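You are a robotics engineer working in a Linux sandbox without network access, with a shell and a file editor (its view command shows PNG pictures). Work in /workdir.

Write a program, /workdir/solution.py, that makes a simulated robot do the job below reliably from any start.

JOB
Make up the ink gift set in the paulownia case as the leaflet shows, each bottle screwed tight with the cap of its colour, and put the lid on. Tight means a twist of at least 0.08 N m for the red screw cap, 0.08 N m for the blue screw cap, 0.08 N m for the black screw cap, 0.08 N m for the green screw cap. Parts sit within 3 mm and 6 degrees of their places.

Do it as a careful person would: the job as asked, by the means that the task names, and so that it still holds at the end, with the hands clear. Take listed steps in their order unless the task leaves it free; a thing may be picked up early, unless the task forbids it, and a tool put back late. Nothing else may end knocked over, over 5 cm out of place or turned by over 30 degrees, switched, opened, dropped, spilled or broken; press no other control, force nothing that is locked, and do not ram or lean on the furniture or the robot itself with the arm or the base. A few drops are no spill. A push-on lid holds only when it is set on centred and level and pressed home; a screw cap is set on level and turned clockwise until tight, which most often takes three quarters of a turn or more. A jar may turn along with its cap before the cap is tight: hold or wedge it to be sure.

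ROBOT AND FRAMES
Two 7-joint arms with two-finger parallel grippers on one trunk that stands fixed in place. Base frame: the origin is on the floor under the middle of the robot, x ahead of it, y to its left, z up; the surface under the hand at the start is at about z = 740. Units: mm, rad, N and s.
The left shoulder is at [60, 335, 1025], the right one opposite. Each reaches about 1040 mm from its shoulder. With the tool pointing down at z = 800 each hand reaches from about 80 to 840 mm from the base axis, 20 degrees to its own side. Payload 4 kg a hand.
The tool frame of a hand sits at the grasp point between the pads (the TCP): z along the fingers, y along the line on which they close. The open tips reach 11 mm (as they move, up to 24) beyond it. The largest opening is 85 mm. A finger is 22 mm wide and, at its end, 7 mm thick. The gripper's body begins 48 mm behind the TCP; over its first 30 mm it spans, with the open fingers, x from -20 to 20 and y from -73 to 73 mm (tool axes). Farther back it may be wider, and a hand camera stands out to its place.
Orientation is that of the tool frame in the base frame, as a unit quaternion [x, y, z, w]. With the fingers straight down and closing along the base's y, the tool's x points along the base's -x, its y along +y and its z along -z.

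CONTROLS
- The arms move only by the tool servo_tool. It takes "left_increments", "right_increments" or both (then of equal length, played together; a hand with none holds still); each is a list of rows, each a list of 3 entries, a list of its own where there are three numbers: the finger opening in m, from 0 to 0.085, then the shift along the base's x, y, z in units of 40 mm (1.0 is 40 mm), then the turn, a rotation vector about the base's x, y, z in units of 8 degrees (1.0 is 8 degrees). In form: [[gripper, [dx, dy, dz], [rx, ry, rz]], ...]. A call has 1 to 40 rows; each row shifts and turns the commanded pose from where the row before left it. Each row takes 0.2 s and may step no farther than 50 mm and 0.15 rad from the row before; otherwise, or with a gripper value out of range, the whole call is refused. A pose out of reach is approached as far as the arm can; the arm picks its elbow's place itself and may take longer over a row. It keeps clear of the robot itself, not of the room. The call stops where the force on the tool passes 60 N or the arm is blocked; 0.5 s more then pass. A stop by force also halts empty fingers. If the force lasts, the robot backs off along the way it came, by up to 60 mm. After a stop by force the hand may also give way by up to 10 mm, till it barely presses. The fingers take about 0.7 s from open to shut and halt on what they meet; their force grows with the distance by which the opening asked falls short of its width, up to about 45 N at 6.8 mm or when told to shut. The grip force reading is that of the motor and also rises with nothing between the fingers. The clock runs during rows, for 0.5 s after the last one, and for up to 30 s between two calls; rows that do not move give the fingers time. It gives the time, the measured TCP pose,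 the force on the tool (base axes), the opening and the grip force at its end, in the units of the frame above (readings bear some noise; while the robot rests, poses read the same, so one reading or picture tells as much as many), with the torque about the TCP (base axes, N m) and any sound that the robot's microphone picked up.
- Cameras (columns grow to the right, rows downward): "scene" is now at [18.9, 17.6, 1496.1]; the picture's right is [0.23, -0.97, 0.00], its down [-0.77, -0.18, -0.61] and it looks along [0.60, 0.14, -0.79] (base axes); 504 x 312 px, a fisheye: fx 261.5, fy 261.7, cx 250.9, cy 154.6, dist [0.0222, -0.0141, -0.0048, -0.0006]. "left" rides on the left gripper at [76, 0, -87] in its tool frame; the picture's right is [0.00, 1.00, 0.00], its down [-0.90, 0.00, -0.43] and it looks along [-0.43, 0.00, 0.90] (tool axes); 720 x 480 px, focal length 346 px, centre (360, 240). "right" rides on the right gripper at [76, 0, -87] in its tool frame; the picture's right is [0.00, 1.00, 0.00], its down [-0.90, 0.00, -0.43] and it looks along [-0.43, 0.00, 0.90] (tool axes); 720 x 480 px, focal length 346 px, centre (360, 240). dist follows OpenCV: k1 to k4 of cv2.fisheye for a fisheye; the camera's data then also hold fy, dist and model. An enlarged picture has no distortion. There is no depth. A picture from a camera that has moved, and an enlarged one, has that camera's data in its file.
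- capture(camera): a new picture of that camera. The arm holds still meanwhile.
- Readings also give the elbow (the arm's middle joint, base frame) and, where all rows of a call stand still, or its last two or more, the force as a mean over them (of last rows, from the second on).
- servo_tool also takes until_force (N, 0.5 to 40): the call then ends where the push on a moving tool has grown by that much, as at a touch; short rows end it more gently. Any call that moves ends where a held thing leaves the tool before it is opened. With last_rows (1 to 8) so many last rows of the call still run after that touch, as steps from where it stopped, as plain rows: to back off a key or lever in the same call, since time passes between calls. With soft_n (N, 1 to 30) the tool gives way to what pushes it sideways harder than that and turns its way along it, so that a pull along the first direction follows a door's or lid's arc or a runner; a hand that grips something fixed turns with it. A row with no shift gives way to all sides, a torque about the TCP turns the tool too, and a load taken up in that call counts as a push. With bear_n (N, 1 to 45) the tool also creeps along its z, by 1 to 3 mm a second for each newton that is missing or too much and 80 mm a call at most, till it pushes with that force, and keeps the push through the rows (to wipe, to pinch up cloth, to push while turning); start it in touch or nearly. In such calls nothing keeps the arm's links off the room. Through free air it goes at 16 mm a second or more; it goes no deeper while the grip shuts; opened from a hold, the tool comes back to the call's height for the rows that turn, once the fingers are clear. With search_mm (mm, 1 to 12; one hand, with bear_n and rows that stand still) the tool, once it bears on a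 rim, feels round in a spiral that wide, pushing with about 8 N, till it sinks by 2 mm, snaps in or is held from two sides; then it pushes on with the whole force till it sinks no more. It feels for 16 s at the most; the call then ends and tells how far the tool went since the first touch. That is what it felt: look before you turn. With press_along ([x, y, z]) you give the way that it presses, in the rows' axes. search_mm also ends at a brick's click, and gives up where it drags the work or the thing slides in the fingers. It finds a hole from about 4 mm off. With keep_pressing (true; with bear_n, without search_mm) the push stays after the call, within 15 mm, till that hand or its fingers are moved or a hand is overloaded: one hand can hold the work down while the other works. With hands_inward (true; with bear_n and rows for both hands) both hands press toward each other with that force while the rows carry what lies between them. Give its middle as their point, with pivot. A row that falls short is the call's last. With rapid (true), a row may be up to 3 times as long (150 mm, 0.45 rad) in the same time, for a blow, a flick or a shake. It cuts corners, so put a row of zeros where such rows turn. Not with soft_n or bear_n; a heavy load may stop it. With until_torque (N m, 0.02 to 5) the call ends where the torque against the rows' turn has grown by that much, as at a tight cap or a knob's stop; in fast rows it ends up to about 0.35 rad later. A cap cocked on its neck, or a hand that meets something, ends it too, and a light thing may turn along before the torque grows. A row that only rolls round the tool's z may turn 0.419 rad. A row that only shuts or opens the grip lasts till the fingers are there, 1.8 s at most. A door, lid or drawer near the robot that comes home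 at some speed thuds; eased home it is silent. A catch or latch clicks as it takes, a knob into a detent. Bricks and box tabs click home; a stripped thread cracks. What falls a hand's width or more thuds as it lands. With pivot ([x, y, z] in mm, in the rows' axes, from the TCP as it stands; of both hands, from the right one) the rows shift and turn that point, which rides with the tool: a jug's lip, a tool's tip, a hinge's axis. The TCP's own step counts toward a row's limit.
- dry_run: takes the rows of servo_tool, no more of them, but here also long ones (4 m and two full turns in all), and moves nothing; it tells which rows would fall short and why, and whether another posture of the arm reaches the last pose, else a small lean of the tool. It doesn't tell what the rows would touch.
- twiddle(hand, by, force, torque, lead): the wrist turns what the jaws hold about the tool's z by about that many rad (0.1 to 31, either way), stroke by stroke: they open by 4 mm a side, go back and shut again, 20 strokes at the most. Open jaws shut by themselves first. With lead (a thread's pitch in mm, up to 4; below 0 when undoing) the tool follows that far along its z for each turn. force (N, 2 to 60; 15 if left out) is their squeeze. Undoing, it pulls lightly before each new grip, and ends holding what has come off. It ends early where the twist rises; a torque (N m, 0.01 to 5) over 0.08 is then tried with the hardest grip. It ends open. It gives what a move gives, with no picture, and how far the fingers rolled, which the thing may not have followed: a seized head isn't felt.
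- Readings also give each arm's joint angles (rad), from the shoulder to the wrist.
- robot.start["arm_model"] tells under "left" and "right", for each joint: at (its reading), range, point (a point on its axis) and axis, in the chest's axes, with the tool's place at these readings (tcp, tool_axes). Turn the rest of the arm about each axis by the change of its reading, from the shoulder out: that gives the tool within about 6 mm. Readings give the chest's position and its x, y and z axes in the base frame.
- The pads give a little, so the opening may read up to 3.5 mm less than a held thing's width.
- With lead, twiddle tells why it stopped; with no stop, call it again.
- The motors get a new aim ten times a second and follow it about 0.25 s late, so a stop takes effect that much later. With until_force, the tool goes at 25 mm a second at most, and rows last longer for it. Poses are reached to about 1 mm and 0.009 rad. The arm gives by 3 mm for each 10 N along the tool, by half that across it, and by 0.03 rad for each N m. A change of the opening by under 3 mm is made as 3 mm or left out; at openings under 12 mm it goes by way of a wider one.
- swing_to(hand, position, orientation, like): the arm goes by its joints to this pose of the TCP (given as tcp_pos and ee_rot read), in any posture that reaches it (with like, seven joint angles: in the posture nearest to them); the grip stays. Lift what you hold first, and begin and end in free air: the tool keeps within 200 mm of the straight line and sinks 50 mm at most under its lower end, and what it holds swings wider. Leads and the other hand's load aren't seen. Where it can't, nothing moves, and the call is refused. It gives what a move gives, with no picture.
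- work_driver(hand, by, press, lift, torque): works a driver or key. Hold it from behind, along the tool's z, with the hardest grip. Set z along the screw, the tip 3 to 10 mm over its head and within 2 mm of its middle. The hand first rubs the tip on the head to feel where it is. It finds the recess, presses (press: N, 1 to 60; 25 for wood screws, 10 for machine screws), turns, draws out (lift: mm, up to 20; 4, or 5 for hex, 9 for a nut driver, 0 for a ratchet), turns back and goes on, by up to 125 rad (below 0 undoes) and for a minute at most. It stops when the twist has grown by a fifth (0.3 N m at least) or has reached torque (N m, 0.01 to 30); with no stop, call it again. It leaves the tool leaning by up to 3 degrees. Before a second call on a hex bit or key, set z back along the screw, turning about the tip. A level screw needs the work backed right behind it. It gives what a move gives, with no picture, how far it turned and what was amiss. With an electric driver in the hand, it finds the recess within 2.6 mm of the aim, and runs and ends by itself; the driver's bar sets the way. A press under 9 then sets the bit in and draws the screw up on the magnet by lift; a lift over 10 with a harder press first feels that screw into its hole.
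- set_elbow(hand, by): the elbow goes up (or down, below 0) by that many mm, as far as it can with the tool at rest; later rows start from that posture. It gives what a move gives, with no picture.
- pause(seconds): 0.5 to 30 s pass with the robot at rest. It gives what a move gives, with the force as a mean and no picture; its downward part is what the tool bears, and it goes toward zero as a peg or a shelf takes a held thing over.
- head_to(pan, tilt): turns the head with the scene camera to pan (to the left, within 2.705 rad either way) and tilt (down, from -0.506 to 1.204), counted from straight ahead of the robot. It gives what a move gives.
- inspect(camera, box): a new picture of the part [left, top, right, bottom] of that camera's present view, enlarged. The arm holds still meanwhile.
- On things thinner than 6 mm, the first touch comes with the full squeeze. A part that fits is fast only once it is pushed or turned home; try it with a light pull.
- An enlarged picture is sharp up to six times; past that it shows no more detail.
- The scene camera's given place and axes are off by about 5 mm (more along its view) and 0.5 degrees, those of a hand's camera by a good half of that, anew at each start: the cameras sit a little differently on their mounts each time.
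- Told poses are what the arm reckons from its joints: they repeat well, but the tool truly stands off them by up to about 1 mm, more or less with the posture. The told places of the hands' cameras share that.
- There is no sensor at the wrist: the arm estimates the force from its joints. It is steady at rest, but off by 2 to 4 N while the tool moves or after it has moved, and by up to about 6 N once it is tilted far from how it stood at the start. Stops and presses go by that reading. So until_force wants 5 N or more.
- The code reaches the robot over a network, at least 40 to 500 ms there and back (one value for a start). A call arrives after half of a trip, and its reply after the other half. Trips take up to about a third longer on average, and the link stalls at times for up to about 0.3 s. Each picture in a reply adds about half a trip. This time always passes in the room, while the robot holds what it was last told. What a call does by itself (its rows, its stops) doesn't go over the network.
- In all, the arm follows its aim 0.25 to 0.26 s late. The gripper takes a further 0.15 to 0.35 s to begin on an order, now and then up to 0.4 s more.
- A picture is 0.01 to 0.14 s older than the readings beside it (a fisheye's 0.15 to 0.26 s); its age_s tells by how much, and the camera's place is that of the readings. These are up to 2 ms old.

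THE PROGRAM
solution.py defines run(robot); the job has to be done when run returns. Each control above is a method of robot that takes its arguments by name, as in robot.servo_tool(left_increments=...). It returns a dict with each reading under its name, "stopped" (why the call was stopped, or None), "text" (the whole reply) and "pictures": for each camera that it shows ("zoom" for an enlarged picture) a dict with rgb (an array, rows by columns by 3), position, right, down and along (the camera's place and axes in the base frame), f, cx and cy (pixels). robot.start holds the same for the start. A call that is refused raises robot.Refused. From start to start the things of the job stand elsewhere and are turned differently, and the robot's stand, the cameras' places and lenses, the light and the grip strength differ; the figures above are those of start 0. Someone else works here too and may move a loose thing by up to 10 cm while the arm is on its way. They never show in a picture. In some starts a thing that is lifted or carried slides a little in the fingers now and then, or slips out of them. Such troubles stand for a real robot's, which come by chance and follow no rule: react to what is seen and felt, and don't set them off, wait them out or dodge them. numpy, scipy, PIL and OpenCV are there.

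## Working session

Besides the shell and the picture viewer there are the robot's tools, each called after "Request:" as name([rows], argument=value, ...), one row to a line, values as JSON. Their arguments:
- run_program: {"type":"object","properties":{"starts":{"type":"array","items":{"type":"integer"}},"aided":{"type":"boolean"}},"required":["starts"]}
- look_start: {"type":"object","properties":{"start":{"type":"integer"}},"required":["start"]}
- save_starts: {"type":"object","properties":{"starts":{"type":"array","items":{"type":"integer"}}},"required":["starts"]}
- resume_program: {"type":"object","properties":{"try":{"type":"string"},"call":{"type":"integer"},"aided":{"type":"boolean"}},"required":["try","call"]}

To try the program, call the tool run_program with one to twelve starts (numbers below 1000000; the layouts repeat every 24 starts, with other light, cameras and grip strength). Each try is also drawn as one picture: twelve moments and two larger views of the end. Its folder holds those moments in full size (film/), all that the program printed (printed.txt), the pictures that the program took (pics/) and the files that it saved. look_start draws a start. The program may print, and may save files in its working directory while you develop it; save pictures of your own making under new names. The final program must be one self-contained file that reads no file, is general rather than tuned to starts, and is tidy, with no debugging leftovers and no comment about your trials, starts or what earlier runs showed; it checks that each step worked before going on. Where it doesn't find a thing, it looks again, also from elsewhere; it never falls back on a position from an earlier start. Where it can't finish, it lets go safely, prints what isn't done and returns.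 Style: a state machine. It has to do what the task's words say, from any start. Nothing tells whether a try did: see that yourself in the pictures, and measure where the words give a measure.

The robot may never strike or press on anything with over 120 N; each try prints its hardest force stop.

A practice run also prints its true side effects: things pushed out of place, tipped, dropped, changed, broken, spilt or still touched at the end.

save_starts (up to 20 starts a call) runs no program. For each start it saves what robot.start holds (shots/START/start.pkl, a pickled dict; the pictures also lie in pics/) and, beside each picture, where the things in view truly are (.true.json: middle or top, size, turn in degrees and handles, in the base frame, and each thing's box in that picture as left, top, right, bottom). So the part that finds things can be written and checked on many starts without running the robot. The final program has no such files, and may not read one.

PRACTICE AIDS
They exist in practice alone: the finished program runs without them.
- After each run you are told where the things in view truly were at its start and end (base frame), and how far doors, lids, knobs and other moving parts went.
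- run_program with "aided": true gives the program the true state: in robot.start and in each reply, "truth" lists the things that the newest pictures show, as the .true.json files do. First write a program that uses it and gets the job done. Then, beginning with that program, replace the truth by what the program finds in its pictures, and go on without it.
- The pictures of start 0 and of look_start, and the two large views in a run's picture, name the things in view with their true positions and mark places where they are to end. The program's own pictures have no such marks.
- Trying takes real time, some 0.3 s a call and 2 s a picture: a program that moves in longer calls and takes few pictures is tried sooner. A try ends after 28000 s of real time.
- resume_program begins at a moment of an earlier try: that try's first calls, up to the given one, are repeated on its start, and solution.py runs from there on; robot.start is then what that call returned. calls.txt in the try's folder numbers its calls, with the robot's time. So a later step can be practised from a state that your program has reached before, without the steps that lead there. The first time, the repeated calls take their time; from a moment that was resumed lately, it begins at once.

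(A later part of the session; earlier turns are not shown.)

```bash
cd /workdir && cat src/70_job.py dev/debug.py
```

```text
# ---------------------------------------------------------------- the job

State = enum.Enum("State", "SURVEY CALIBRATE CHOOSE SEARCH FIND GRASP STAGE PRESENT ALIGN INSERT "
                           "SCREW REGRIP RELEASE CHECK PRESS RECOVER GIVE_UP FINISH DONE")
PATIENCE = 8
HOVER = 10.0
LEAD = 3.0
TWIST = 0.28
PECKS = ((0, 0), (0, 0), (1, 0), (-1, 0), (0, 1), (0, -1), (1.5, 1.5), (-1.5, -1.5), (1.5, -1.5), (-1.5, 1.5))
SLIDES = (  # how far a part may have slid in the fingers, and by how much better that has to fit
    (0.0, slack((0.8, 1, 0.7), (0.3, 0.3, 2))),
    (0.06, slack((6, 1, 6), (0.3, 5, 6))),
    (0.12, slack((10, 1, 10), (0.3, 25, 10))),
)


class Job:
    """The state machine. Each state is a method that returns the next state."""

    def __init__(self, robot):
        self.robot = robot
        self.hands = [Hand(robot, "left"), Hand(robot, "right")]
        self.head = Head(robot, self.hands)
        self.scene = Scene()
        self.visits = collections.Counter()
        self.hand = None    # the working hand; the other one is parked
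        self.part = None    # the part whose turn it is
        self.hold = None    # its pose in the tool frame while it is held
        self.tight = 0      # in how many grips running a cap has been felt tight
        self.target = None  # its place in the case, as the working hand reckons it

    def run(self, state=State.SURVEY):
        while state is not State.DONE:
            self.visits[state] += 1
            if self.visits[state] > PATIENCE:
                state = State.GIVE_UP
            trace("state", self, state)
            try:
                state = getattr(self, state.name.lower())()
            except Slip:
                state = State.RECOVER

    # ------------------------------------------------------------ states

    def survey(self):
        for hand in sorted(self.hands, key=lambda hand: hand.side * hand.pose[1, 3]):
            hand.park()
        view = self.head.look(np.array([570, 0, TABLE]), 720)
        if not self.scene.locate(self.scene.case, [TableMap(view)]):
            return State.GIVE_UP
        self.scene.orient(self.scene.case, view)
        return State.CALIBRATE

    def calibrate(self):
        case = self.scene.case
        for hand in self.hands[::-1]:
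            self.use(hand)
            views = []
            for yaw in np.arange(4) * 90 * DEG * hand.side:
                self.travel(viewpoint(hand, case.position, yaw, 150))
                hand.spread_elbow()
                views.append(hand.look())
            hand.camera_error, case.pose, share = calibrate(views, case.pose)
            trace("note", "calibrated", hand.camera_error, case.pose, share)
        view = self.head.look(case.position, 330)
        seen, share = fit(case.shape, case.pose, [view], slack((22, 22, 8), (0.5, 0.5, 1.5)))
        self.head.camera_error = inverse(view.told) @ case.pose @ inverse(seen) @ view.pose
        trace("note", "head", self.head.camera_error, share)
        self.use(None)
        maps = self.overview()
        self.scene.survey(maps)
        self.scene.fill_rack(maps[0].view)
        return State.CHOOSE

    def choose(self):
        self.visits.clear()
        self.tight = 0
        self.part = next((part for part in self.scene.parts if not part.packed), None)
        return State.FIND if self.part else State.FINISH

    def search(self):
        self.use(None)
        stand = self.scene.rest if self.part.kind is PEN else self.part
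        return State.FIND if self.scene.locate(stand, self.overview()) else State.GIVE_UP

    def find(self):
        scene, part = self.scene, self.part
        stand = scene.rest if part.kind is PEN else part
        if stand.pose is None:
            return State.SEARCH
        self.use(min(self.hands, key=lambda hand: norm(hand.shoulder - stand.position)))
        hand = self.hand
        hand.grip = 85.0
        yaw = hand.bearing(pointing_down(stand.position, 0)) + hand.side * 0.3
        if stand.kind.sides == 2:
            yaw += wrap(yaw_of(stand.pose) + np.pi / 2 - yaw, np.pi)
        self.travel(viewpoint(hand, stand.position, yaw))
        hand.spread_elbow()
        view = hand.look()
        if part.kind.width < 6:
            found = scene.refine(part, view, level_slack(8, 3))
        else:
            found = scene.locate(stand, [TableMap(view)])
        if not found:
            return State.SEARCH
        if part.kind is BED:
            scene.orient(part, view)
        if part.kind is LID:
            trace("note", "brand", brand_evidence(view, part.pose))
            if brand_evidence(view, part.pose) < 0:
                part.pose = part.pose @ HALF_TURN
        if part.kind is PEN:
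            fits = [glint_fit(view, stand.pose @ turn @ frame((9, 0, 13)), slack((1, 1, 0), 0.6))
                    for turn in (np.eye(4), HALF_TURN)]
            trace("orient", part, fits)
            part.pose = stand.pose @ (np.eye(4) if fits[0][1] > fits[1][1] else HALF_TURN) @ frame((9, 0, 13))
        return State.GRASP

    def grasp(self):
        scene, part = self.scene, self.part
        grasp = plan_grasp(scene, self.hands, part)
        if grasp is None:
            return State.GIVE_UP
        trace("note", "grasp", grasp.hand.name, grasp.tool[:3, 3], heading(grasp.tool) / DEG,
              lean_of(grasp.tool) @ grasp.tool[:3, :3] / DEG, grasp.direct)
        self.use(grasp.hand)
        if not self.take(grasp):
            return State.FIND
        self.hand.move(shifted(self.hand.aim, 20 * UP), pace=8)
        return State.PRESENT if grasp.direct else State.STAGE

    def stage(self):
        hand, part = self.hand, self.part
        spot = free_spot(self.scene, part)
        tool = spot @ inverse(self.hold)
        self.travel(shifted(tool, 20 * UP))
        hand.move(shifted(tool, -6 * UP), pace=3, until_force=7)
        part.pose = spot
        trace("note", "staged", hand.pose @ self.hold, hand.force)
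        self.let_go(FINGER_ROOM)
        return State.FIND

    def present(self):
        """Holds the part over the case with its front to the head's camera, and measures the grip."""
        part, hand = self.part, self.hand
        self.target = self.scene.case.pose @ part.place
        wanted = {SHORT_DIVIDER: np.pi, BOTTLE: np.pi, CAP: np.pi, CUP: np.pi}.get(part.kind)
        if wanted is not None:
            turn = wanted - heading(self.tool_at(0))
            if part.kind.sides:
                turn -= wrap(turn, 2 * np.pi / part.kind.sides)
            self.hold = self.hold @ upright(0, 0, 0, -turn)
        if part.kind is SHORT_DIVIDER:
            self.target = shifted(self.target, (-120, 0, 20)) @ upright(0, 0, 0, -hand.side * 115 * DEG)
        tried = []
        for _ in range(part.kind.sides or 1):
            self.travel(self.tool_at(part.kind.entry + HOVER + 10))
            view = self.sight(SLIDES)
            if part.kind not in FRONT_EVIDENCE:
                return State.ALIGN
            evidence = FRONT_EVIDENCE[part.kind](view, hand.pose @ self.hold)
            trace("note", "front", float(evidence))
            if evidence > 0:
                return State.ALIGN
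            tried.append((evidence, self.hold))
            self.hold = self.hold @ upright(0, 0, 0, 2 * np.pi / part.kind.sides)
        self.hold = max(tried, key=lambda trial: trial[0])[1]
        return State.ALIGN

    def align(self):
        part, hand = self.part, self.hand
        goal = self.tool_at(part.kind.entry + HOVER)
        if abs(wrap(heading(goal) - heading(hand.aim))) > 0.5:
            self.travel(goal)
        else:
            hand.move(goal, pace=12, rest=2)
        self.sight(SLIDES[:1 if part.kind is SHORT_DIVIDER else 2])
        return State.INSERT

    def insert(self):
        part, hand = self.part, self.hand
        drop = part.kind.drop
        if self.enter():
            if part.kind is CAP:
                return State.SCREW
            hand.move(self.tool_at(drop or -3), pace=6, until_force=15)
            self.where("down")
            if part.kind is LID or drop + 2.5 < self.height() < part.kind.entry - 15:
                self.bear(28)
                self.where("pushed")
                self.bear(0)
            if self.height() < drop + 4:
                return State.RELEASE
        hand.move(shifted(hand.pose, (part.kind.entry + HOVER - self.height()) * UP), pace=4)
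        return State.PRESENT

    def screw(self):
        """Turns the cap as far as the wrist goes, pressing it down so that the case stays put.

        It is tight once the twist stops the hand time and again, or the pads slide down on it.
        """
        hand, signs = self.hand, 0
        while signs < 2 and hand.room_clockwise() > 0.3:
            if hand.pose[2, 3] - hand.aim[2, 3] < 5:
                self.bear(7)
            axis, level = (hand.aim @ self.hold)[:3, 3], hand.pose[2, 3]
            angles = np.arange(0.07, min(0.6, hand.room_clockwise() - 0.1), 0.07)
            free = hand.play([shifted(turned(hand.aim, -angle * UP, axis), -angle / (2 * np.pi) * LEAD * UP)
                              for angle in angles], until_torque=TWIST)
            slid = level - hand.pose[2, 3] > 1.3
            signs = 2 if slid else 0 if free else signs + 1
            trace("turn", free, level - hand.pose[2, 3], hand, signs)
        self.tight = self.tight + 1 if signs == 2 else 0
        self.bear(0)
        return State.RELEASE

    def regrip(self):
        """Winds the wrist back and takes the cap anew."""
        hand, part = self.hand, self.part
        yaw = np.pi if self.tight else hand.wound_back(pointing_down(part.position, 0))
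        grasp = grasp_at(hand, part, 0, yaw - yaw_of(part.pose), self.scene.case.pose)
        return State.SCREW if self.take(grasp) else State.CHECK

    def release(self):
        self.let_go(8)
        return State.CHECK

    def check(self):
        """Looks whether the part sits in its place."""
        part, hand = self.part, self.hand
        hand.grip = 85.0
        self.travel(viewpoint(hand, self.target[:3, 3], np.pi, 150))
        views = self.views()
        if part.kind is LID:
            return State.PRESS
        self.anchor(views, [(part.shape, self.target)])
        if part.kind is PEN:
            pose, merit = glint_fit(views[0], self.target, slack((8, 6, 0), 3))
            trace("note", "pen", inverse(self.target) @ pose, merit)
            return self.pack()
        others = self.scene.solids(part)
        _, seated_share = fit(part.shape, self.target, views, slack(1.2, 1.5), others=others)
        trace("seated", views, part, self.target, _, seated_share, others)
        pose, share = fit(part.shape, shifted(self.target, 9 * UP), views, slack((1.2, 1.2, 12), (1, 4, 1.5)),
                          others=others)
        trace("seated", views, part, self.target, pose, share, others)
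        raised = pose[2, 3] - self.target[2, 3]
        if part.kind is CAP:
            part.pose = shifted(self.target, raised * UP)
            return self.pack() if self.tight >= 2 and raised < 2.5 else State.REGRIP
        if seated_share > 0.6 and (raised < 2.5 or share < seated_share + 0.07):
            return self.pack()
        return State.PRESS

    def press(self):
        """Presses the part home with the finger tips, and feels how high it then stands."""
        part, hand = self.part, self.hand
        hand.grip = 30.0 if part.kind is CUP else 0.0
        height, gaps = part.shape.hull()[:, 2].max() + finger_reach(hand.grip), []
        for spot in (0, -100, 100) if part.kind is LONG_DIVIDER else (-22, 100, -100) if part.kind is BED else (0,):
            top = pointing_down(carry(self.target, (spot, 0, height)), np.pi)
            self.travel(shifted(top, 35 * UP))
            hand.move(shifted(top, -22 * UP), pace=5, until_force=35)
            gaps.append(hand.pose[2, 3] - top[2, 3])
            hand.move(shifted(top, 35 * UP), pace=12)
        trace("note", "pressed", gaps)
        return self.pack() if max(np.abs(gaps[-2:])) < 2.5 else State.CHECK

    def pack(self):
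        self.part.packed = True
        self.scene.move_case(self.scene.case.pose)
        return State.CHOOSE

    def recover(self):
        hand = self.hand
        fell = hand.pose @ self.hold
        trace("note", "SLIP", fell)
        self.hold = None
        hand.grip = 85.0
        self.travel(viewpoint(hand, fell[:3, 3], heading(hand.aim)))
        hand.look()
        self.head.look(fell[:3, 3], 400)
        trace("truth")
        return State.FIND

    def give_up(self):
        print("Not done:", ", ".join(part.name for part in self.scene.parts if not part.packed))
        return State.FINISH

    def finish(self):
        self.use(None)
        return State.DONE

    # ------------------------------------------------------------ moving

    def use(self, hand):
        if self.hand not in (None, hand):
            self.hand.park()
        self.hand = hand

    def travel(self, goal):
        """Takes the working hand to the goal, over the things and round the leaflet."""
        hand = self.hand
        bodies = [(hand_shape(hand.grip), np.eye(4))]
        if self.hold is not None:
            bodies.append((self.part.shape, self.hold))
        below = max(pose[2, 3] - carry(pose @ offset, shape.hull())[:, 2].min()
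                    for pose in (hand.aim, goal) for shape, offset in bodies)
        leaflet = [thing for thing in self.scene.others() if thing.kind is LEAFLET]
        for detour in (0, 60, 120, 180):
            route = hand.route(goal, CARRY_HEIGHT + below, detour)
            if all(clearance(shape, pose @ offset, leaflet) > 15
                   for pose in route[1:-2] for shape, offset in bodies):
                break
        return hand.move(*route, rest=2)

    def take(self, grasp):
        """Looks at the part once more from just above, and grips it. Tells whether it is held."""
        hand, part, planned = self.hand, self.part, self.part.pose
        hand.grip = part.kind.width + FINGER_ROOM
        depth = part.shape.hull()[:, 2].max() - part.kind.tips
        self.travel(hand.pulled_in(grasp.tool @ frame((0, 0, -depth - 30))))
        view = hand.look()
        if part.kind is not PEN and not self.scene.refine(part, view, level_slack(3, 2)):
            return False
        tool = part.pose @ inverse(planned) @ grasp.tool
        hand.move_exactly(tool @ frame((0, 0, -depth - 3)))
        if hand.move(tool, pace=8, rest=2, until_force=12):
            hand.set_grip(max(0.0, part.kind.width - 7))
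            trace("note", "closed", hand.opening, hand.force, inverse(hand.pose) @ tool)
            if -3.5 < hand.opening - part.kind.width < 1.5:
                off = inverse(hand.pose) @ tool
                self.hold = frame(off[:3, 3] * (1, 0, 1), rotvec_of(off) * (0, 1, 0)) @ grasp.hold
                return True
        self.let_go(FINGER_ROOM)
        return False

    def let_go(self, room):
        hand = self.hand
        if self.hold is not None:
            self.part.pose, self.hold = hand.pose @ self.hold, None
        hand.set_grip(self.part.kind.width + room)
        hand.move(hand.aim @ frame((0, 0, -25)), pace=12)

    def bear(self, depth):
        """Aims that far below where the tool is held up; the arm's give makes 1.2 N of each mm."""
        hand = self.hand
        deeper = depth - (hand.pose[2, 3] - hand.aim[2, 3])
        hand.move(shifted(hand.aim, deeper * (hand.inward(hand.aim[:3, 3]) / 15 - UP)), pace=4, rest=2)

    def tool_at(self, height):
        return shifted(self.target, height * UP) @ inverse(self.hold)

    def height(self):
        """How far the highest corner of the held part is above where it belongs."""
        hull = self.part.shape.hull()
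        return (carry(inverse(self.target) @ self.hand.pose @ self.hold, hull) - hull)[:, 2].max()

    def wiggle(self, tool, radius):
        """Rubs the part round in small circles, turning it a little to and fro."""
        poses = []
        twist = radius / max(norm(self.part.shape.hull()[:, :2]).max(), 40)
        for angle in np.arange(16) * np.pi / 4:
            pose = shifted(tool, radius * np.array([np.cos(angle), np.sin(angle), 0]))
            poses.append(turned(pose, UP * twist * np.sin(1.5 * angle), pose[:3, 3]))
        self.hand.play(poses + [tool] * 3)

    def where(self, tag):
        hand = self.hand
        trace("note", tag, self.height(), inverse(self.target) @ hand.pose @ self.hold, hand.force, hand.torque)

    def enter(self):
        """Tries the place, and then spots around it, until the part goes in."""
        hand, above = self.hand, self.part.kind.entry + 3
        hand.move_exactly(self.tool_at(above), 5)
        for miss in PECKS:
            hand.move(shifted(self.tool_at(above), (*miss, 0)), pace=4)
            if self.dip(np.r_[miss, 0]):
                return True
            hand.make_up_error()
        return False

    def dip(self, miss):
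        """Lowers the part bit by bit until it is well in, with one wiggle where it is held up."""
        hand, kind = self.hand, self.part.kind
        enough, wiggled = max(kind.entry - 6, kind.drop + 2.5), False
        while self.height() > enough:
            goal = max(min(self.height(), kind.entry) - 3.5, kind.drop)
            hand.move(shifted(self.tool_at(goal), miss), pace=2, rest=2)
            if kind in (LONG_DIVIDER, BED, LID):
                self.sight(SLIDES[:2])
            self.where("dip")
            if self.height() > max(goal + 1.5, enough):
                if wiggled:
                    return False
                self.wiggle(shifted(hand.aim, (hand.pose[2, 3] - hand.aim[2, 3] - 1.5) * UP), 1.1)
                wiggled = True
                self.where("wiggled")
        return True

    # ------------------------------------------------------------ measuring

    def overview(self):
        return [TableMap(self.head.look(np.array([570, y, TABLE]), 720)) for y in (350, -350, 0)]

    def views(self):
        return self.hand.look(), self.head.look(self.scene.case.position + 30 * UP, 300)

    def anchor(self, views, held=()):
        """Measures the case with the hand's camera, and sets the head's view by it."""
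        near, far = views
        case, hand = self.scene.case, self.hand
        others = [*self.scene.solids(case, self.part), *held]
        here, share = fit(case.shape, case.pose, [near], slack((6, 6, 1.5), (0.2, 0.2, 3)), hand.pose, others)
        trace("anchor", near, case, here, share, others, hand.pose)
        register(far, case.shape, here, others)
        self.target = here @ self.part.place
        self.scene.move_case(here)

    def sight(self, slides):
        """Measures the case and the held part together, with the hand's camera and the head's."""
        part, hand, scene = self.part, self.hand, self.scene
        pose, pads = hand.pose @ self.hold, hand.pose @ frame((0, 0, 15))
        near, far = views = self.views()
        others = scene.solids(part)
        if part.kind is not LID:
            self.anchor(views, [(part.shape, pose)])
        if part.kind is not PEN:
            fits = []
            for doubt, play in slides:
                play = play * (1, 1, 1, 1, 1, 1 if part.kind is BOTTLE else 0.1)
                seen, share = fit(part.shape, pose, views[:1 if part.kind is LID else 2], play, pads, others)
                trace("inhand", views, part, pose, seen, share, others, pads)
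                fits.append((seen, share - doubt))
            pose = max(fits, key=lambda result: result[1])[0]
            self.hold = inverse(hand.pose) @ pose
        if part.kind is LID:
            register(far, part.shape, pose, others)
            others = [*scene.solids(part, scene.case), (part.shape, pose)]
            here, share = fit(scene.case.shape, scene.case.pose, [far], level_slack(4, 1.5), others=others)
            trace("anchor", far, scene.case, here, share, others, hand.pose)
            self.target = here @ part.place
            scene.move_case(here)
        return far


def run(robot):
    Job(robot).run()


# ======== development only
import pickle as _pk, traceback as _tb
np.set_printoptions(precision=2, suppress=True, linewidth=200)
_log = open('log.txt', 'w', buffering=1)
_S = dict(n=0, calls=0, clock=0, truth=None)
def _six(p): return np.r_[p[:3, 3], rotvec_of(p) / DEG]
def _fmt(x):
    if isinstance(x, np.ndarray):
        if x.shape == (4, 4): x = _six(x)
        return '[' + ' '.join('%.2f' % v if abs(v) < 10 else '%.1f' % v for v in x) + ']'
    return '%.2f' % x if isinstance(x, float) else str(x)
def _say(*a): print(*map(_fmt, a), file=_log)
def _draw(tag, v, shape, pose, others):
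    im = (255 * (np.clip(v.image[:, :, ::-1], 0, 255) / 255.) ** 0.75).astype(np.uint8).copy()
    m = Match(v, shape, pose, 2, others); px = v.project(carry(pose, m.points)); ok = m.found.copy(); ok[m.found] = np.abs(m.errors(pose)) < 1
    for u, o in zip(px, ok): cv2.circle(im, tuple(int(round(x * 16)) for x in u), 12, (0, 255, 0) if o else (0, 0, 255), -1, cv2.LINE_AA, 4)
    _S['n'] += 1; name = 'd%03d_%s.jpg' % (_S['n'], tag.replace(' ', '')); cv2.imwrite(name, im); return name[:4]
def _truth(pose, shape):
    if not _S['truth']: return ''
    h = shape.hull(); c = carry(pose, (h.min(0) + h.max(0)) / 2)
    t = min(_S['truth'], key=lambda t: norm(np.array(t['centre']) - c))
    return 'T:' + _fmt(c - t['centre']) + ' yaw %.1f tilt %s' % (wrap(yaw_of(pose) - t['yaw'] * DEG) / DEG, t.get('tilt'))
_dumpf = open('fits.pkl', 'wb')
_View0 = View.__init__
def _View1(s, *a): _View0(s, *a); s.call = _S['calls']
View.__init__ = _View1
def _plain(o): return [(sh.boxes, sh.cylinders, p) for sh, p in o]
def _dump(tag, name, vs, guess, pose, others, pivot=None):
    _pk.dump(dict(tag=tag, name=name, views=[(v.call, v.pose, _plain(v.hiders)) for v in vs], guess=guess, pose=pose, others=_plain(others), pivot=pivot, truth=_S['truth']), _dumpf); _dumpf.flush()
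def trace(tag, *a):
    if tag == 'refine': _dump(tag, a[0].name, [a[1]], a[2], a[3], a[5])
    if tag == 'anchor': _dump(tag, 'case', [a[0]], a[1].pose, a[2], a[4], a[5])
    if tag in ('inhand', 'seated'): _dump(tag, a[1].name, a[0], a[2], a[3], a[5], *a[6:])
    if tag == 'state':
        job, st = a; _S['job'] = job; _say('==', st.name, job.part.name if job.part else '', 'call', _S['calls'], 't', int(_S['clock']))
        _pk.dump(dict(things=[(t.pose, t.packed) for t in job.scene.things], hands=[(h.camera_error, h.aim, h.grip) for h in job.hands], head=job.head.camera_error,
                      hand=job.hand and job.hand.name, part=job.part and job.part.name, state=st.name, extra={k: v for k, v in vars(job).items() if isinstance(v, np.ndarray)}, moved=_S.get('moved')), open('state%03d.pkl' % _S['calls'], 'wb'))
        if 'HOOK' in globals(): HOOK(job, st)
    elif tag == 'note': _say('  ', *a)
    elif tag == 'text': _say('  ', ' / '.join(l for l in a[0]['text'].split('\n') if not l.startswith(('left_', 'right_', 'chest', 'head', 'clock', 'left joints', 'right joints'))).replace('the force on the tool changed by as much as was asked; the commanded pose now lies on the row', 'FORCE'))
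    elif tag == 'play':
        hand, n, opt, r = a
        if r['stopped'] or 'stopped' in r['text'] or 'short' in r['text'] or 'sound' in r['text'] or 'heard' in r['text']: trace('text', r)
    elif tag == 'locate': _say('   locate', a[0].name, *['%.2f/%.2f %s' % (f[1], f[2], _fmt(f[3][:2, 3])) for f in a[1][:2]], _truth(a[1][0][3], a[0].shape) if a[1] else '')
    elif tag == 'refine':
        th, v, g, p, s, o = a; _say('   refine', inverse(g) @ p, float(s), _truth(p, th.shape), _draw('refine', v, th.shape, p, o))
    elif tag == 'orient': _say('   orient', *[float(f[1]) for f in a[1]])
    elif tag == 'anchor':
        v, case, p, s, o, tool = a; piv = upright(*tool[:2, 3], TABLE + 30); _say('   anchor', inverse(piv) @ p @ inverse(case.pose) @ piv, float(s), _draw('anchor', v, case.shape, p, o))
    elif tag in ('inhand', 'seated'):
        vs, part, g, p, s, o = a[:6]; pads = a[6] if tag == 'inhand' else g
        _say('   ' + tag, inverse(pads) @ p @ inverse(g) @ pads, float(s), _truth(p, part.shape), [_draw(tag, v, part.shape, p, o) for v in vs][0])
    elif tag == 'turn':
        free, sunk, h, signs = a
        if signs or sunk > 0.9: _say('   turn', free, float(sunk), float(h.room_clockwise()), h.pose[:3, 3], h.force[2], h.torque[2], signs)
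    elif tag == 'truth':
        job = _S['job']; key = job.part.name.rstrip(' 1234').split()
        for t in _S['truth'] or []:
            if all(k in t['name'] for k in key): _say('   TRUTH', t['name'], t['centre'], t['yaw'], t.get('tilt'))
class _Spy:
    def __init__(s, r): s.r = r
    def __getattr__(s, k):
        f = getattr(s.r, k)
        if k in ('start', 'Refused'): return f
        def g(**kw):
            r = f(**kw); _S['calls'] += 1; _S['clock'] = r.get('clock', _S['clock'])
            if 'left_tcp_pos' in r: _S['moved'] = _S['calls']
            if r.get('truth'): _S['truth'] = r['truth'] if isinstance(r['truth'], list) else r['truth'].get('things')
            return r
        return g
_run = run
def run(robot):
    try: _run(_Spy(robot))
    except Exception: _say(_tb.format_exc())
```

```bash
cd /workdir && cat src/30_seeing.py src/35_colours.py src/37_marks.py src/40_scene.py
```

```text
# ---------------------------------------------------------------- seeing edges

DIRECTIONS = 8
TRIALS = 60000


def slack(shift, degrees):
    """How far a pose may be off: along three axes and about them."""
    return np.r_[np.broadcast_to(shift, 3), np.broadcast_to(degrees, 3) * DEG]


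def change(amounts):
    return frame(amounts[:3], amounts[3:])


class View:
    """A picture, the place of its camera, and what may stand in its way as (shape, pose)."""

    def __init__(self, picture, camera_error, hiders):
        axes = np.c_[picture["right"], picture["down"], picture["along"]]
        self.told = frame(picture["position"], rotvec_of(axes))
        self.pose = self.told @ camera_error
        self.focal, self.centre = picture["f"], np.array([picture["cx"], picture["cy"]]) - 0.5
        self.image = cv2.GaussianBlur(np.asarray(picture["rgb"], np.float32), (0, 0), 0.7)
        self.hiders = list(hiders)

    @property
    def eye(self):
        return self.pose[:3, 3]

    def project(self, points, camera=None):
        ahead = carry(inverse(self.pose if camera is None else camera), points)
        return self.centre + self.focal * ahead[..., :2] / np.maximum(ahead[..., 2:], 1.0)

    def sample(self, pixels):
        return cv2.remap(self.image, pixels.astype(np.float32), None, cv2.INTER_CUBIC,
                         borderMode=cv2.BORDER_REPLICATE)

    def shows(self, points, others=(), margin=1.0):
        """Which points lie in the picture with nothing known in front of them."""
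        pixels = self.project(points)
        shown = ((pixels > 4) & (pixels < np.array(self.image.shape[1::-1]) - 5)).all(1)
        for shape, pose in [*self.hiders, *others]:
            back = inverse(pose)
            shown[shown] = ~shape.hides(carry(back, points[shown]), carry(back, self.eye), margin)
        return shown

    def outline(self, shape, pose, others):
        """The shape's edge points in view, their pixels, and the directions across the edges."""
        points, tangents = shape.edges(carry(inverse(pose), self.eye))
        shown = self.shows(carry(pose, points), others)
        points, tangents = points[shown], tangents[shown]
        pixels = self.project(carry(pose, points))
        along = unit(self.project(carry(pose, points + 0.1 * tangents)) - pixels)
        return points, pixels, along[:, ::-1] * (1, -1)

    def edge_maps(self):
        """For each direction, how clearly an edge runs across it at each pixel, from 0 to 1."""
        light = cv2.GaussianBlur(self.image.mean(2), (0, 0), 3) + 25
        slopes = [cv2.Sobel(self.image, cv2.CV_32F, *order, scale=1 / 8) for order in ((1, 0), (0, 1))]
        xx, xy, yy = (np.einsum("ijk,ijk->ij", a, b) / light ** 2
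                      for a, b in itertools.combinations_with_replacement(slopes, 2))
        maps = []
        for angle in np.arange(DIRECTIONS) * 2 * np.pi / DIRECTIONS:
            across = (xx - yy) * float(np.cos(angle)) + 2 * xy * float(np.sin(angle))
            strength = np.sqrt(np.maximum(cv2.GaussianBlur(across, (0, 0), 1.0), 0))
            maps.append(strength / (strength + 0.08))
        return np.pad(np.stack(maps)[:, 1:-1, 1:-1], ((0, 0), (1, 1), (1, 1)))

    def edginess(self, pixels, normals):
        direction = np.rint(np.arctan2(normals[:, 1], normals[:, 0]) / np.pi * DIRECTIONS).astype(int)
        spots = np.clip(np.rint(pixels), 0, np.array(self.image.shape[1::-1]) - 1).astype(np.int32)
        return self.edge_maps[direction % DIRECTIONS, spots[..., 1], spots[..., 0]]


class Match:
    """The edges found in one view within `reach` pixels of those of a shape."""

    def __init__(self, view, shape, pose, reach, others=()):
        self.view = view
        self.points, self.pixels, self.normals = view.outline(shape, pose, others)
        self.found = np.zeros(len(self.points), bool)
        if not len(self.points):
            return
        steps = spread(reach + 1, 0.5)
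        lines = self.pixels[:, None] + steps[:, None] * self.normals[:, None]
        along = self.normals[:, None, ::-1] * (1, -1)
        profile = np.mean([view.sample(lines + side * along) for side in range(-2, 3)], 0)
        slope = norm(profile[:, 2:] - profile[:, :-2]) / (profile.mean((1, 2))[:, None] + 25)
        before, middle, after = slope[:, :-2], slope[:, 1:-1], slope[:, 2:]
        peak = (middle >= before) & (middle > after) & (middle > 0.035)
        merit = peak * np.sqrt(middle) * np.exp(-(steps[2:-2] / reach) ** 2)
        offset = steps[2:-2] + 0.25 * (after - before) / np.maximum(2 * middle - before - after, 1e-6)
        self.found = peak.any(1)
        offset = np.take_along_axis(offset, merit.argmax(1)[:, None], 1)
        self.pixels = self.pixels + self.found[:, None] * offset * self.normals

    def errors(self, pose, camera=None):
        off = self.view.project(carry(pose, self.points), camera) - self.pixels
        return (off * self.normals).sum(1)[self.found]


def settle(errors, guess):
    """Least squares that discounts outliers. Each unknown is expected within -1 and 1."""
    same = np.eye(len(guess))
    for _ in range(3):
        error = errors(guess)
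        slope = np.stack([errors(guess + step) - error for step in 1e-3 * same]) / 1e-3
        weighed = slope / (1 + (error / 0.6) ** 2)
        guess = guess - np.linalg.solve(weighed @ slope.T + 4 * same, weighed @ error + 4 * guess)
    return guess


def rough_fits(shape, placed, views, others):
    """Tries poses all over the slack; yields the best few that differ, as shares of the slack."""
    outlines = [view.outline(shape, placed(np.zeros(6)), others) for view in views]
    drifts = [np.stack([view.project(carry(placed(step), points))
                        - view.project(carry(placed(-step), points)) for step in np.eye(6) / 2])
              for view, (points, _, _) in zip(views, outlines)]
    drift = np.concatenate(drifts, 1).reshape(6, -1)
    squares, ways = np.linalg.eigh(2 * drift @ drift.T / max(drift.shape[1], 1))
    sweeps, spans = np.sqrt(np.abs(squares)), np.abs(ways).sum(0)
    step = 1.5
    while np.prod(2 * (sweeps * spans // step) + 1) > TRIALS:
        step *= 1.05
    spots = grid(*[np.arange(-count, count + 1) for count in sweeps * spans // step]) * step
    trials = spots / np.maximum(sweeps, 1e-9) @ ways.T
    spots, trials = (values[np.abs(trials).max(1) < 1.05] for values in (spots, trials))
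    merit = sum(view.edginess(pixels[::2] + np.tensordot(trials, drift[:, ::2], 1), normals[::2]).sum(1)
                for view, (_, pixels, normals), drift in zip(views, outlines, drifts))
    merit = (merit + 1e-6) * (1 - 0.03 * norm(trials) ** 2)
    worthwhile = 0.8 * merit.max()
    for _ in range(5):
        best = merit.argmax()
        if merit[best] > worthwhile:
            yield trials[best]
        merit[norm(spots - spots[best]) < max(4, 1.8 * step)] = 0


def fit(shape, pose, views, play, pivot=None, others=()):
    """Lays the shape's edges on those in the views, moving it within `play` in the pivot's axes.

    Gives the pose and the share of its edges in view that the pictures bear out.
    """
    pivot = pose if pivot is None else pivot
    offset = inverse(pivot) @ pose

    def placed(shares):
        return pivot @ change(shares * play) @ offset

    def errors(shares):
        moved = placed(shares)
        return np.concatenate([match.errors(moved) for match in matches])

    results = []
    for shares in rough_fits(shape, placed, views, others):
        for reach in (4, 3, 2, 2):
            matches = [Match(view, shape, placed(shares), reach, others) for view in views]
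            shares = settle(errors, shares)
        expected = max(sum(len(match.points) for match in matches), 12)
        results.append((placed(shares), np.exp(-errors(shares) ** 4).sum() / expected))
    return max(results, key=lambda result: result[1])


def register(view, shape, pose, others):
    """Corrects the place of a view's camera by a thing whose pose is known."""
    seen, share = fit(shape, pose, [view], slack((3, 3, 1.5), 0.15), others=others)
    trace("note", "register", inverse(pose) @ seen, float(share))
    view.pose = pose @ inverse(seen) @ view.pose


def calibrate(views, case):
    """Finds how a camera sits on its mount, and the case, from views of it from several sides."""
    shape, mount, stand = CASE.shape, slack(7, 0.7), slack((30, 30, 0.1), (0.01, 0.01, 4))
    fits = [fit(shape, case, [view], slack((20, 20, 8), (0.5, 0.5, 2))) for view in views]
    matches = [Match(view, shape, pose, 2) for view, (pose, _) in zip(views, fits)]

    def errors(shares):
        error, moved = change(shares[:6] * mount), case @ change(shares[6:] * stand)
        return np.concatenate([match.errors(moved, match.view.told @ error) for match in matches])

    best = np.zeros(12)
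    for leniency in (10, 3, 1):
        best = settle(lambda shares: errors(shares) / leniency, best)
    share = (np.abs(errors(best)) < 1).sum() / max(sum(len(match.points) for match in matches), 100)
    return change(best[:6] * mount), case @ change(best[6:] * stand), share


# ---------------------------------------------------------------- seeing colours
# A tone is red over green, blue over green and brightness: logarithms, counted from the table's.

COLOURS = {  # typical tone, its scatter
    "table": ((0.0, 0.0, -0.05), (0.06, 0.06, 0.3)),
    "black": ((0.1, -0.14, -0.75), (0.08, 0.08, 0.4)),
    "white": ((0.11, -0.15, 0.4), (0.06, 0.06, 0.35)),
    "red": ((1.1, -0.17, -0.05), (0.35, 0.09, 0.45)),
    "green": ((-0.4, -0.62, -0.2), (0.25, 0.2, 0.45)),
    "blue": ((-0.15, 0.42, -0.15), (0.25, 0.17, 0.45)),
    "wine": ((0.95, 0.09, -0.65), (0.25, 0.09, 0.35)),
    "pale wood": ((0.23, -0.32, 0.55), (0.07, 0.08, 0.4)),
    "brown wood": ((0.48, -0.47, 0.0), (0.13, 0.11, 0.55)),
}
TABLE_X, TABLE_Y = (200.0, 980.0), (-700.0, 720.0)


def disc(radius):
    return cv2.getStructuringElement(cv2.MORPH_ELLIPSE, (2 * radius + 1,) * 2)


def tones(colours):
    logs = np.log(np.maximum(colours, 0) + 8)
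    return np.stack([logs[..., 0] - logs[..., 1], logs[..., 2] - logs[..., 1], logs.mean(-1)], -1)


def table_tone(view):
    """The table is the bluest of what fills much of the picture."""
    points = grid(np.arange(*TABLE_X, 12), np.arange(*TABLE_Y, 12), [TABLE])
    pixels = np.vstack([view.project(points[view.shows(points)]), view.centre])
    tone = tones(view.sample(pixels[None])[0])
    blueness = tone[:, 1] - tone[:, 0]
    return np.median(tone[blueness > np.percentile(blueness, 85) - 0.2], 0)


def likeness(view, pixels):
    """For each colour, how surely the pixels are of it."""
    tone = tones(view.sample(pixels)) - table_tone(view)
    odds = {name: (1 + (((tone - typical) / scatter) ** 2).sum(-1) / 6) ** -5
            for name, (typical, scatter) in COLOURS.items()}
    total = sum(odds.values()) + 1e-3
    return {name: (odd / total).astype(np.float32) for name, odd in odds.items()}


class TableMap:
    """The colours of one view, laid out on the table as seen from above."""

    STEP = 2.5

    def __init__(self, view):
        self.view = view
        axes = np.arange(*TABLE_X, self.STEP), np.arange(*TABLE_Y, self.STEP)
        points = grid(*axes, [TABLE])
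        self.points = points.reshape(*map(len, axes), 3)
        self.shown = view.shows(points).reshape(self.points.shape[:2])
        self.colours = {name: layer * self.shown
                        for name, layer in likeness(view, view.project(self.points)).items()}

    def stencils(self, hull, place, yaws):
        """For each yaw, weights for the inside of a thing's outline and for a band around it."""
        eye = self.view.eye - place
        hulls = np.stack([carry(upright(0, 0, 0, yaw), hull) for yaw in yaws])
        outlines = (eye + (hulls - eye) * eye[2] / (eye[2] - hulls[..., 2:]))[..., 1::-1] / self.STEP
        half = int(np.abs(outlines).max()) + 5
        stencils = []
        for outline in outlines:
            inside = np.zeros((2 * half + 1,) * 2, np.uint8)
            cv2.fillConvexPoly(inside, cv2.convexHull(np.rint(outline + half).astype(np.int32)), 1)
            near, far = (cv2.dilate(inside, disc(radius)) for radius in (1, 4))
            stencils.append([np.float32(mask / mask.sum()) for mask in (inside, far - near)])
        return stencils, half

    def search(self, hull, colours, yaws, known):
        """Where patches of the colours, other than the known ones, have the outline of the hull.

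        Gives (merit, pose), the best first.
        """
        own = sum(self.colours[colour] for colour in colours)
        patchy = own > 0.1
        own[patchy] *= self.view.shows(self.points[patchy], known, margin=3)
        layers = own, (self.colours["table"] + 1 - own) / 2
        patches = cv2.morphologyEx(np.uint8(own > 0.4), cv2.MORPH_CLOSE, disc(2))
        _, _, boxes, middles = cv2.connectedComponentsWithStats(patches)
        least = 0.3 * cv2.contourArea(cv2.convexHull(np.float32(hull[:, :2] / self.STEP)))
        finds = []
        for (column, row, width, height, area), middle in zip(boxes[1:], middles[1:].astype(int)):
            if area < least:
                continue
            stencils, half = self.stencils(hull, self.points[middle[1], middle[0]], yaws)
            window = np.s_[row:row + height + 2 * half, column:column + width + 2 * half]
            inside, around = (np.pad(layer, half)[window] for layer in layers)
            merits = np.stack([cv2.matchTemplate(inside, inner, cv2.TM_CCORR)
                               * cv2.matchTemplate(around, outer, cv2.TM_CCORR) for inner, outer in stencils])
            places = self.points[row:row + height, column:column + width]
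            for _ in range(2):
                turn, down, right = best = np.unravel_index(merits.argmax(), merits.shape)
                finds.append((merits[best], upright(*places[down, right], yaws[turn])))
                merits[:, norm(places - places[down, right]) < np.ptp(hull[:, 1])] = 0
        return sorted((find for find in finds if find[0] > 0.15), key=lambda find: -find[0])


def glint_fit(view, pose, play):
    """Lays the glass pen's pattern of glints on the picture. Gives the pose and how well it fits."""
    step = 0.5
    along, across = np.meshgrid(spread(90, step), spread(8, step))
    radius = np.interp(along, (-79, -77, 20, 21, 52, 53, 62, 80), (-1, 2, 4, -1, -1, 3.5, 4, -0.1))
    glinting = np.abs(across) <= radius
    pattern = np.float32(glinting / glinting.sum() - ~glinting / (~glinting).sum())
    shifts = spread(round(play[0]), step), spread(round(play[1]), step)
    strip = np.meshgrid(spread(90 + shifts[0][-1], step), spread(8 + shifts[1][-1], step), [PEN_AXIS])
    results = []
    for yaw in spread(play[5], 0.6 * DEG):
        trial = pose @ upright(0, 0, 0, yaw)
        points = carry(trial, np.concatenate(strip, -1))
        light = tones(view.sample(view.project(points)))[..., 2]
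        glints = np.clip(cv2.morphologyEx(light, cv2.MORPH_TOPHAT, np.ones((1, 9))) / 0.15, 0, 1) ** 2
        shown = view.shows(points.reshape(-1, 3)).reshape(light.shape)
        merits = cv2.matchTemplate(np.float32(np.where(shown, glints - 0.12, 0)), pattern, cv2.TM_CCORR)
        _, merit, _, (x, y) = cv2.minMaxLoc(merits)
        results.append((trial @ frame((shifts[0][x], shifts[1][y], 0)), merit))
    return max(results, key=lambda result: result[1])


# ---------------------------------------------------------------- telling front from back

def groove_evidence(view, pose):
    """Above zero where the long divider's front shows its grooves."""
    edginess = []
    for aside in (0, 12):
        lines = Shape()
        for groove in GROOVES:
            lines.posts(both(2.8, groove + aside), [-2.5], (2, 28), 8)
        _, pixels, normals = view.outline(lines, pose, ())
        edginess.append(view.edginess(pixels, normals).sum() / max(len(pixels), 1))
    return edginess[0] - edginess[1] - 0.1


def label_evidence(view, pose):
    """Above zero where the bottle's front shows its label."""
    points = carry(pose, grid(spread(13, 1), [-21.6], np.arange(10, 25)))
    colours = likeness(view, view.project(points)[None])
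    shown = view.shows(points)
    return (colours["white"] + colours["pale wood"])[0, shown].sum() / max(shown.sum(), 40) - 0.18


def brand_evidence(view, pose):
    """Above zero where the lid's brand mark is on its left, so that it reads from the front."""
    busy = []
    for middle in (-85, 85):
        points = carry(pose, np.concatenate(np.meshgrid(middle + spread(32, 1), spread(36, 1), [38]), -1))
        light = tones(view.sample(view.project(points)))[..., 2]
        strokes = cv2.morphologyEx(light, cv2.MORPH_BLACKHAT, np.ones((1, 7)))
        busy.append(strokes.ravel()[view.shows(points.reshape(-1, 3))].sum())
    return (busy[0] - busy[1]) / (sum(busy) + 1e-6)


FRONT_EVIDENCE = {LONG_DIVIDER: groove_evidence, BOTTLE: label_evidence}


# ---------------------------------------------------------------- the scene

def level_slack(shift, degrees):
    """The slack of a thing that stands on its foot."""
    return slack((shift, shift, 0.8), (0.1, 0.1, degrees))


HALF_TURN = upright(0, 0, 0, np.pi)


class Scene:
    """What is known of the things on the table."""

    def __init__(self):
        self.case = Thing("case", CASE, ("pale wood", "white"))
        self.rack = Thing("divider rack", RACK, ("brown wood",))
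        self.rest = Thing("pen rest", REST, ("brown wood",))
        self.leaflet = Thing("leaflet", LEAFLET, ("pale wood", "white"))
        self.parts = parts_in_order()
        self.things = [self.case, self.rack, self.rest, self.leaflet, *self.parts]

    def others(self, *left_out):
        return [thing for thing in self.things if thing.pose is not None and thing not in left_out]

    def solids(self, *left_out):
        return [(thing.shape, thing.pose) for thing in self.others(*left_out)]

    def of_kind(self, *kinds):
        return [thing for kind in kinds for thing in self.things if thing.kind is kind]

    def move_case(self, pose):
        """Notes where the case now stands, with all that is packed in it."""
        self.case.pose = upright(*pose[:2, 3], TABLE, yaw_of(pose))
        for part in self.parts:
            if part.packed:
                part.pose = self.case.pose @ part.place

    def candidates(self, thing, maps):
        """Places where the colours and the outline suggest the thing, as (view, merit, pose)."""
        known = [(other.shape, other.pose) for other in self.others(thing)
                 if set(other.colours) & set(thing.colours)]
        return [(table_map.view, merit, pose) for table_map in maps for merit, pose
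                in table_map.search(thing.shape.hull(), thing.colours, thing.kind.yaws(), known)[:3]]

    def locate(self, thing, maps):
        """Looks for a thing that stands on the table. Notes where, and tells whether it is there."""
        play = level_slack(9, 3 * thing.kind.sides)
        finds = []
        for view, merit, rough in self.candidates(thing, maps):
            for yaw in np.arange(0, 90, 22.5 if thing.kind is BOTTLE else 90) * DEG:
                pose, share = fit(thing.shape, rough @ upright(0, 0, 0, yaw), [view], play,
                                  others=self.solids(thing))
                finds.append((merit * share ** 3, merit, share, pose))
        trace("locate", thing, sorted(finds, key=lambda find: -find[0]))
        finds = [find for find in finds if find[1] > 0.2 and find[2] > 0.48]
        if finds:
            thing.pose = max(finds, key=lambda find: find[0])[3]
        return bool(finds)

    def refine(self, thing, view, play, guess=None):
        """Measures a thing anew near where it is expected. Tells whether it is there."""
        guess = thing.pose if guess is None else guess
        pose, share = fit(thing.shape, guess, [view], play, others=self.solids(thing))
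        trace("refine", thing, view, guess, pose, share, self.solids(thing))
        if share > 0.6:
            thing.pose = pose
        return share > 0.6

    def survey(self, maps):
        """Finds what stands on the table, the large things first."""
        for thing in self.of_kind(LID, RACK, BED, REST, LEAFLET, BOTTLE, CUP, CAP):
            if thing is self.leaflet:
                self.find_leaflet(maps)
            elif not thing.packed:
                self.locate(thing, maps)

    def find_leaflet(self, maps):
        finds = self.candidates(self.leaflet, maps)
        if finds:
            pose = max(finds, key=lambda find: find[1])[2]
            self.leaflet.pose = pose if pose[0, 1] > 0 else pose @ HALF_TURN

    def orient(self, thing, view):
        """Settles which way round a nearly symmetric thing stands."""
        others, fits = self.solids(thing), []
        for turn in (np.eye(4), HALF_TURN):
            pose, share = fit(thing.shape, thing.pose @ turn, [view], level_slack(1.5, 1), others=others)
            fits.append((pose, (share - 0.5) * len(view.outline(thing.shape, pose, others)[0])))
        trace("orient", thing, fits)
        thing.pose = max(fits, key=lambda result: result[1])[0]

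    def fill_rack(self, view):
        """Notes the dividers in the slots of the rack; the long one shows which side is which."""
        long, *shorts = self.of_kind(LONG_DIVIDER, SHORT_DIVIDER)
        slot = frame((0, 30, 8))
        self.rack.pose = max(
            (self.rack.pose, self.rack.pose @ HALF_TURN), key=lambda rack:
            fit(long.shape, rack @ slot, [view], level_slack(3, 1), others=[(RACK.shape, rack)])[1])
        long.pose = self.rack.pose @ slot
        for short, x in zip(shorts, (-90, -30, 30, 90)):
            short.pose = self.rack.pose @ upright(x, -14, 8, 90 * DEG)
```

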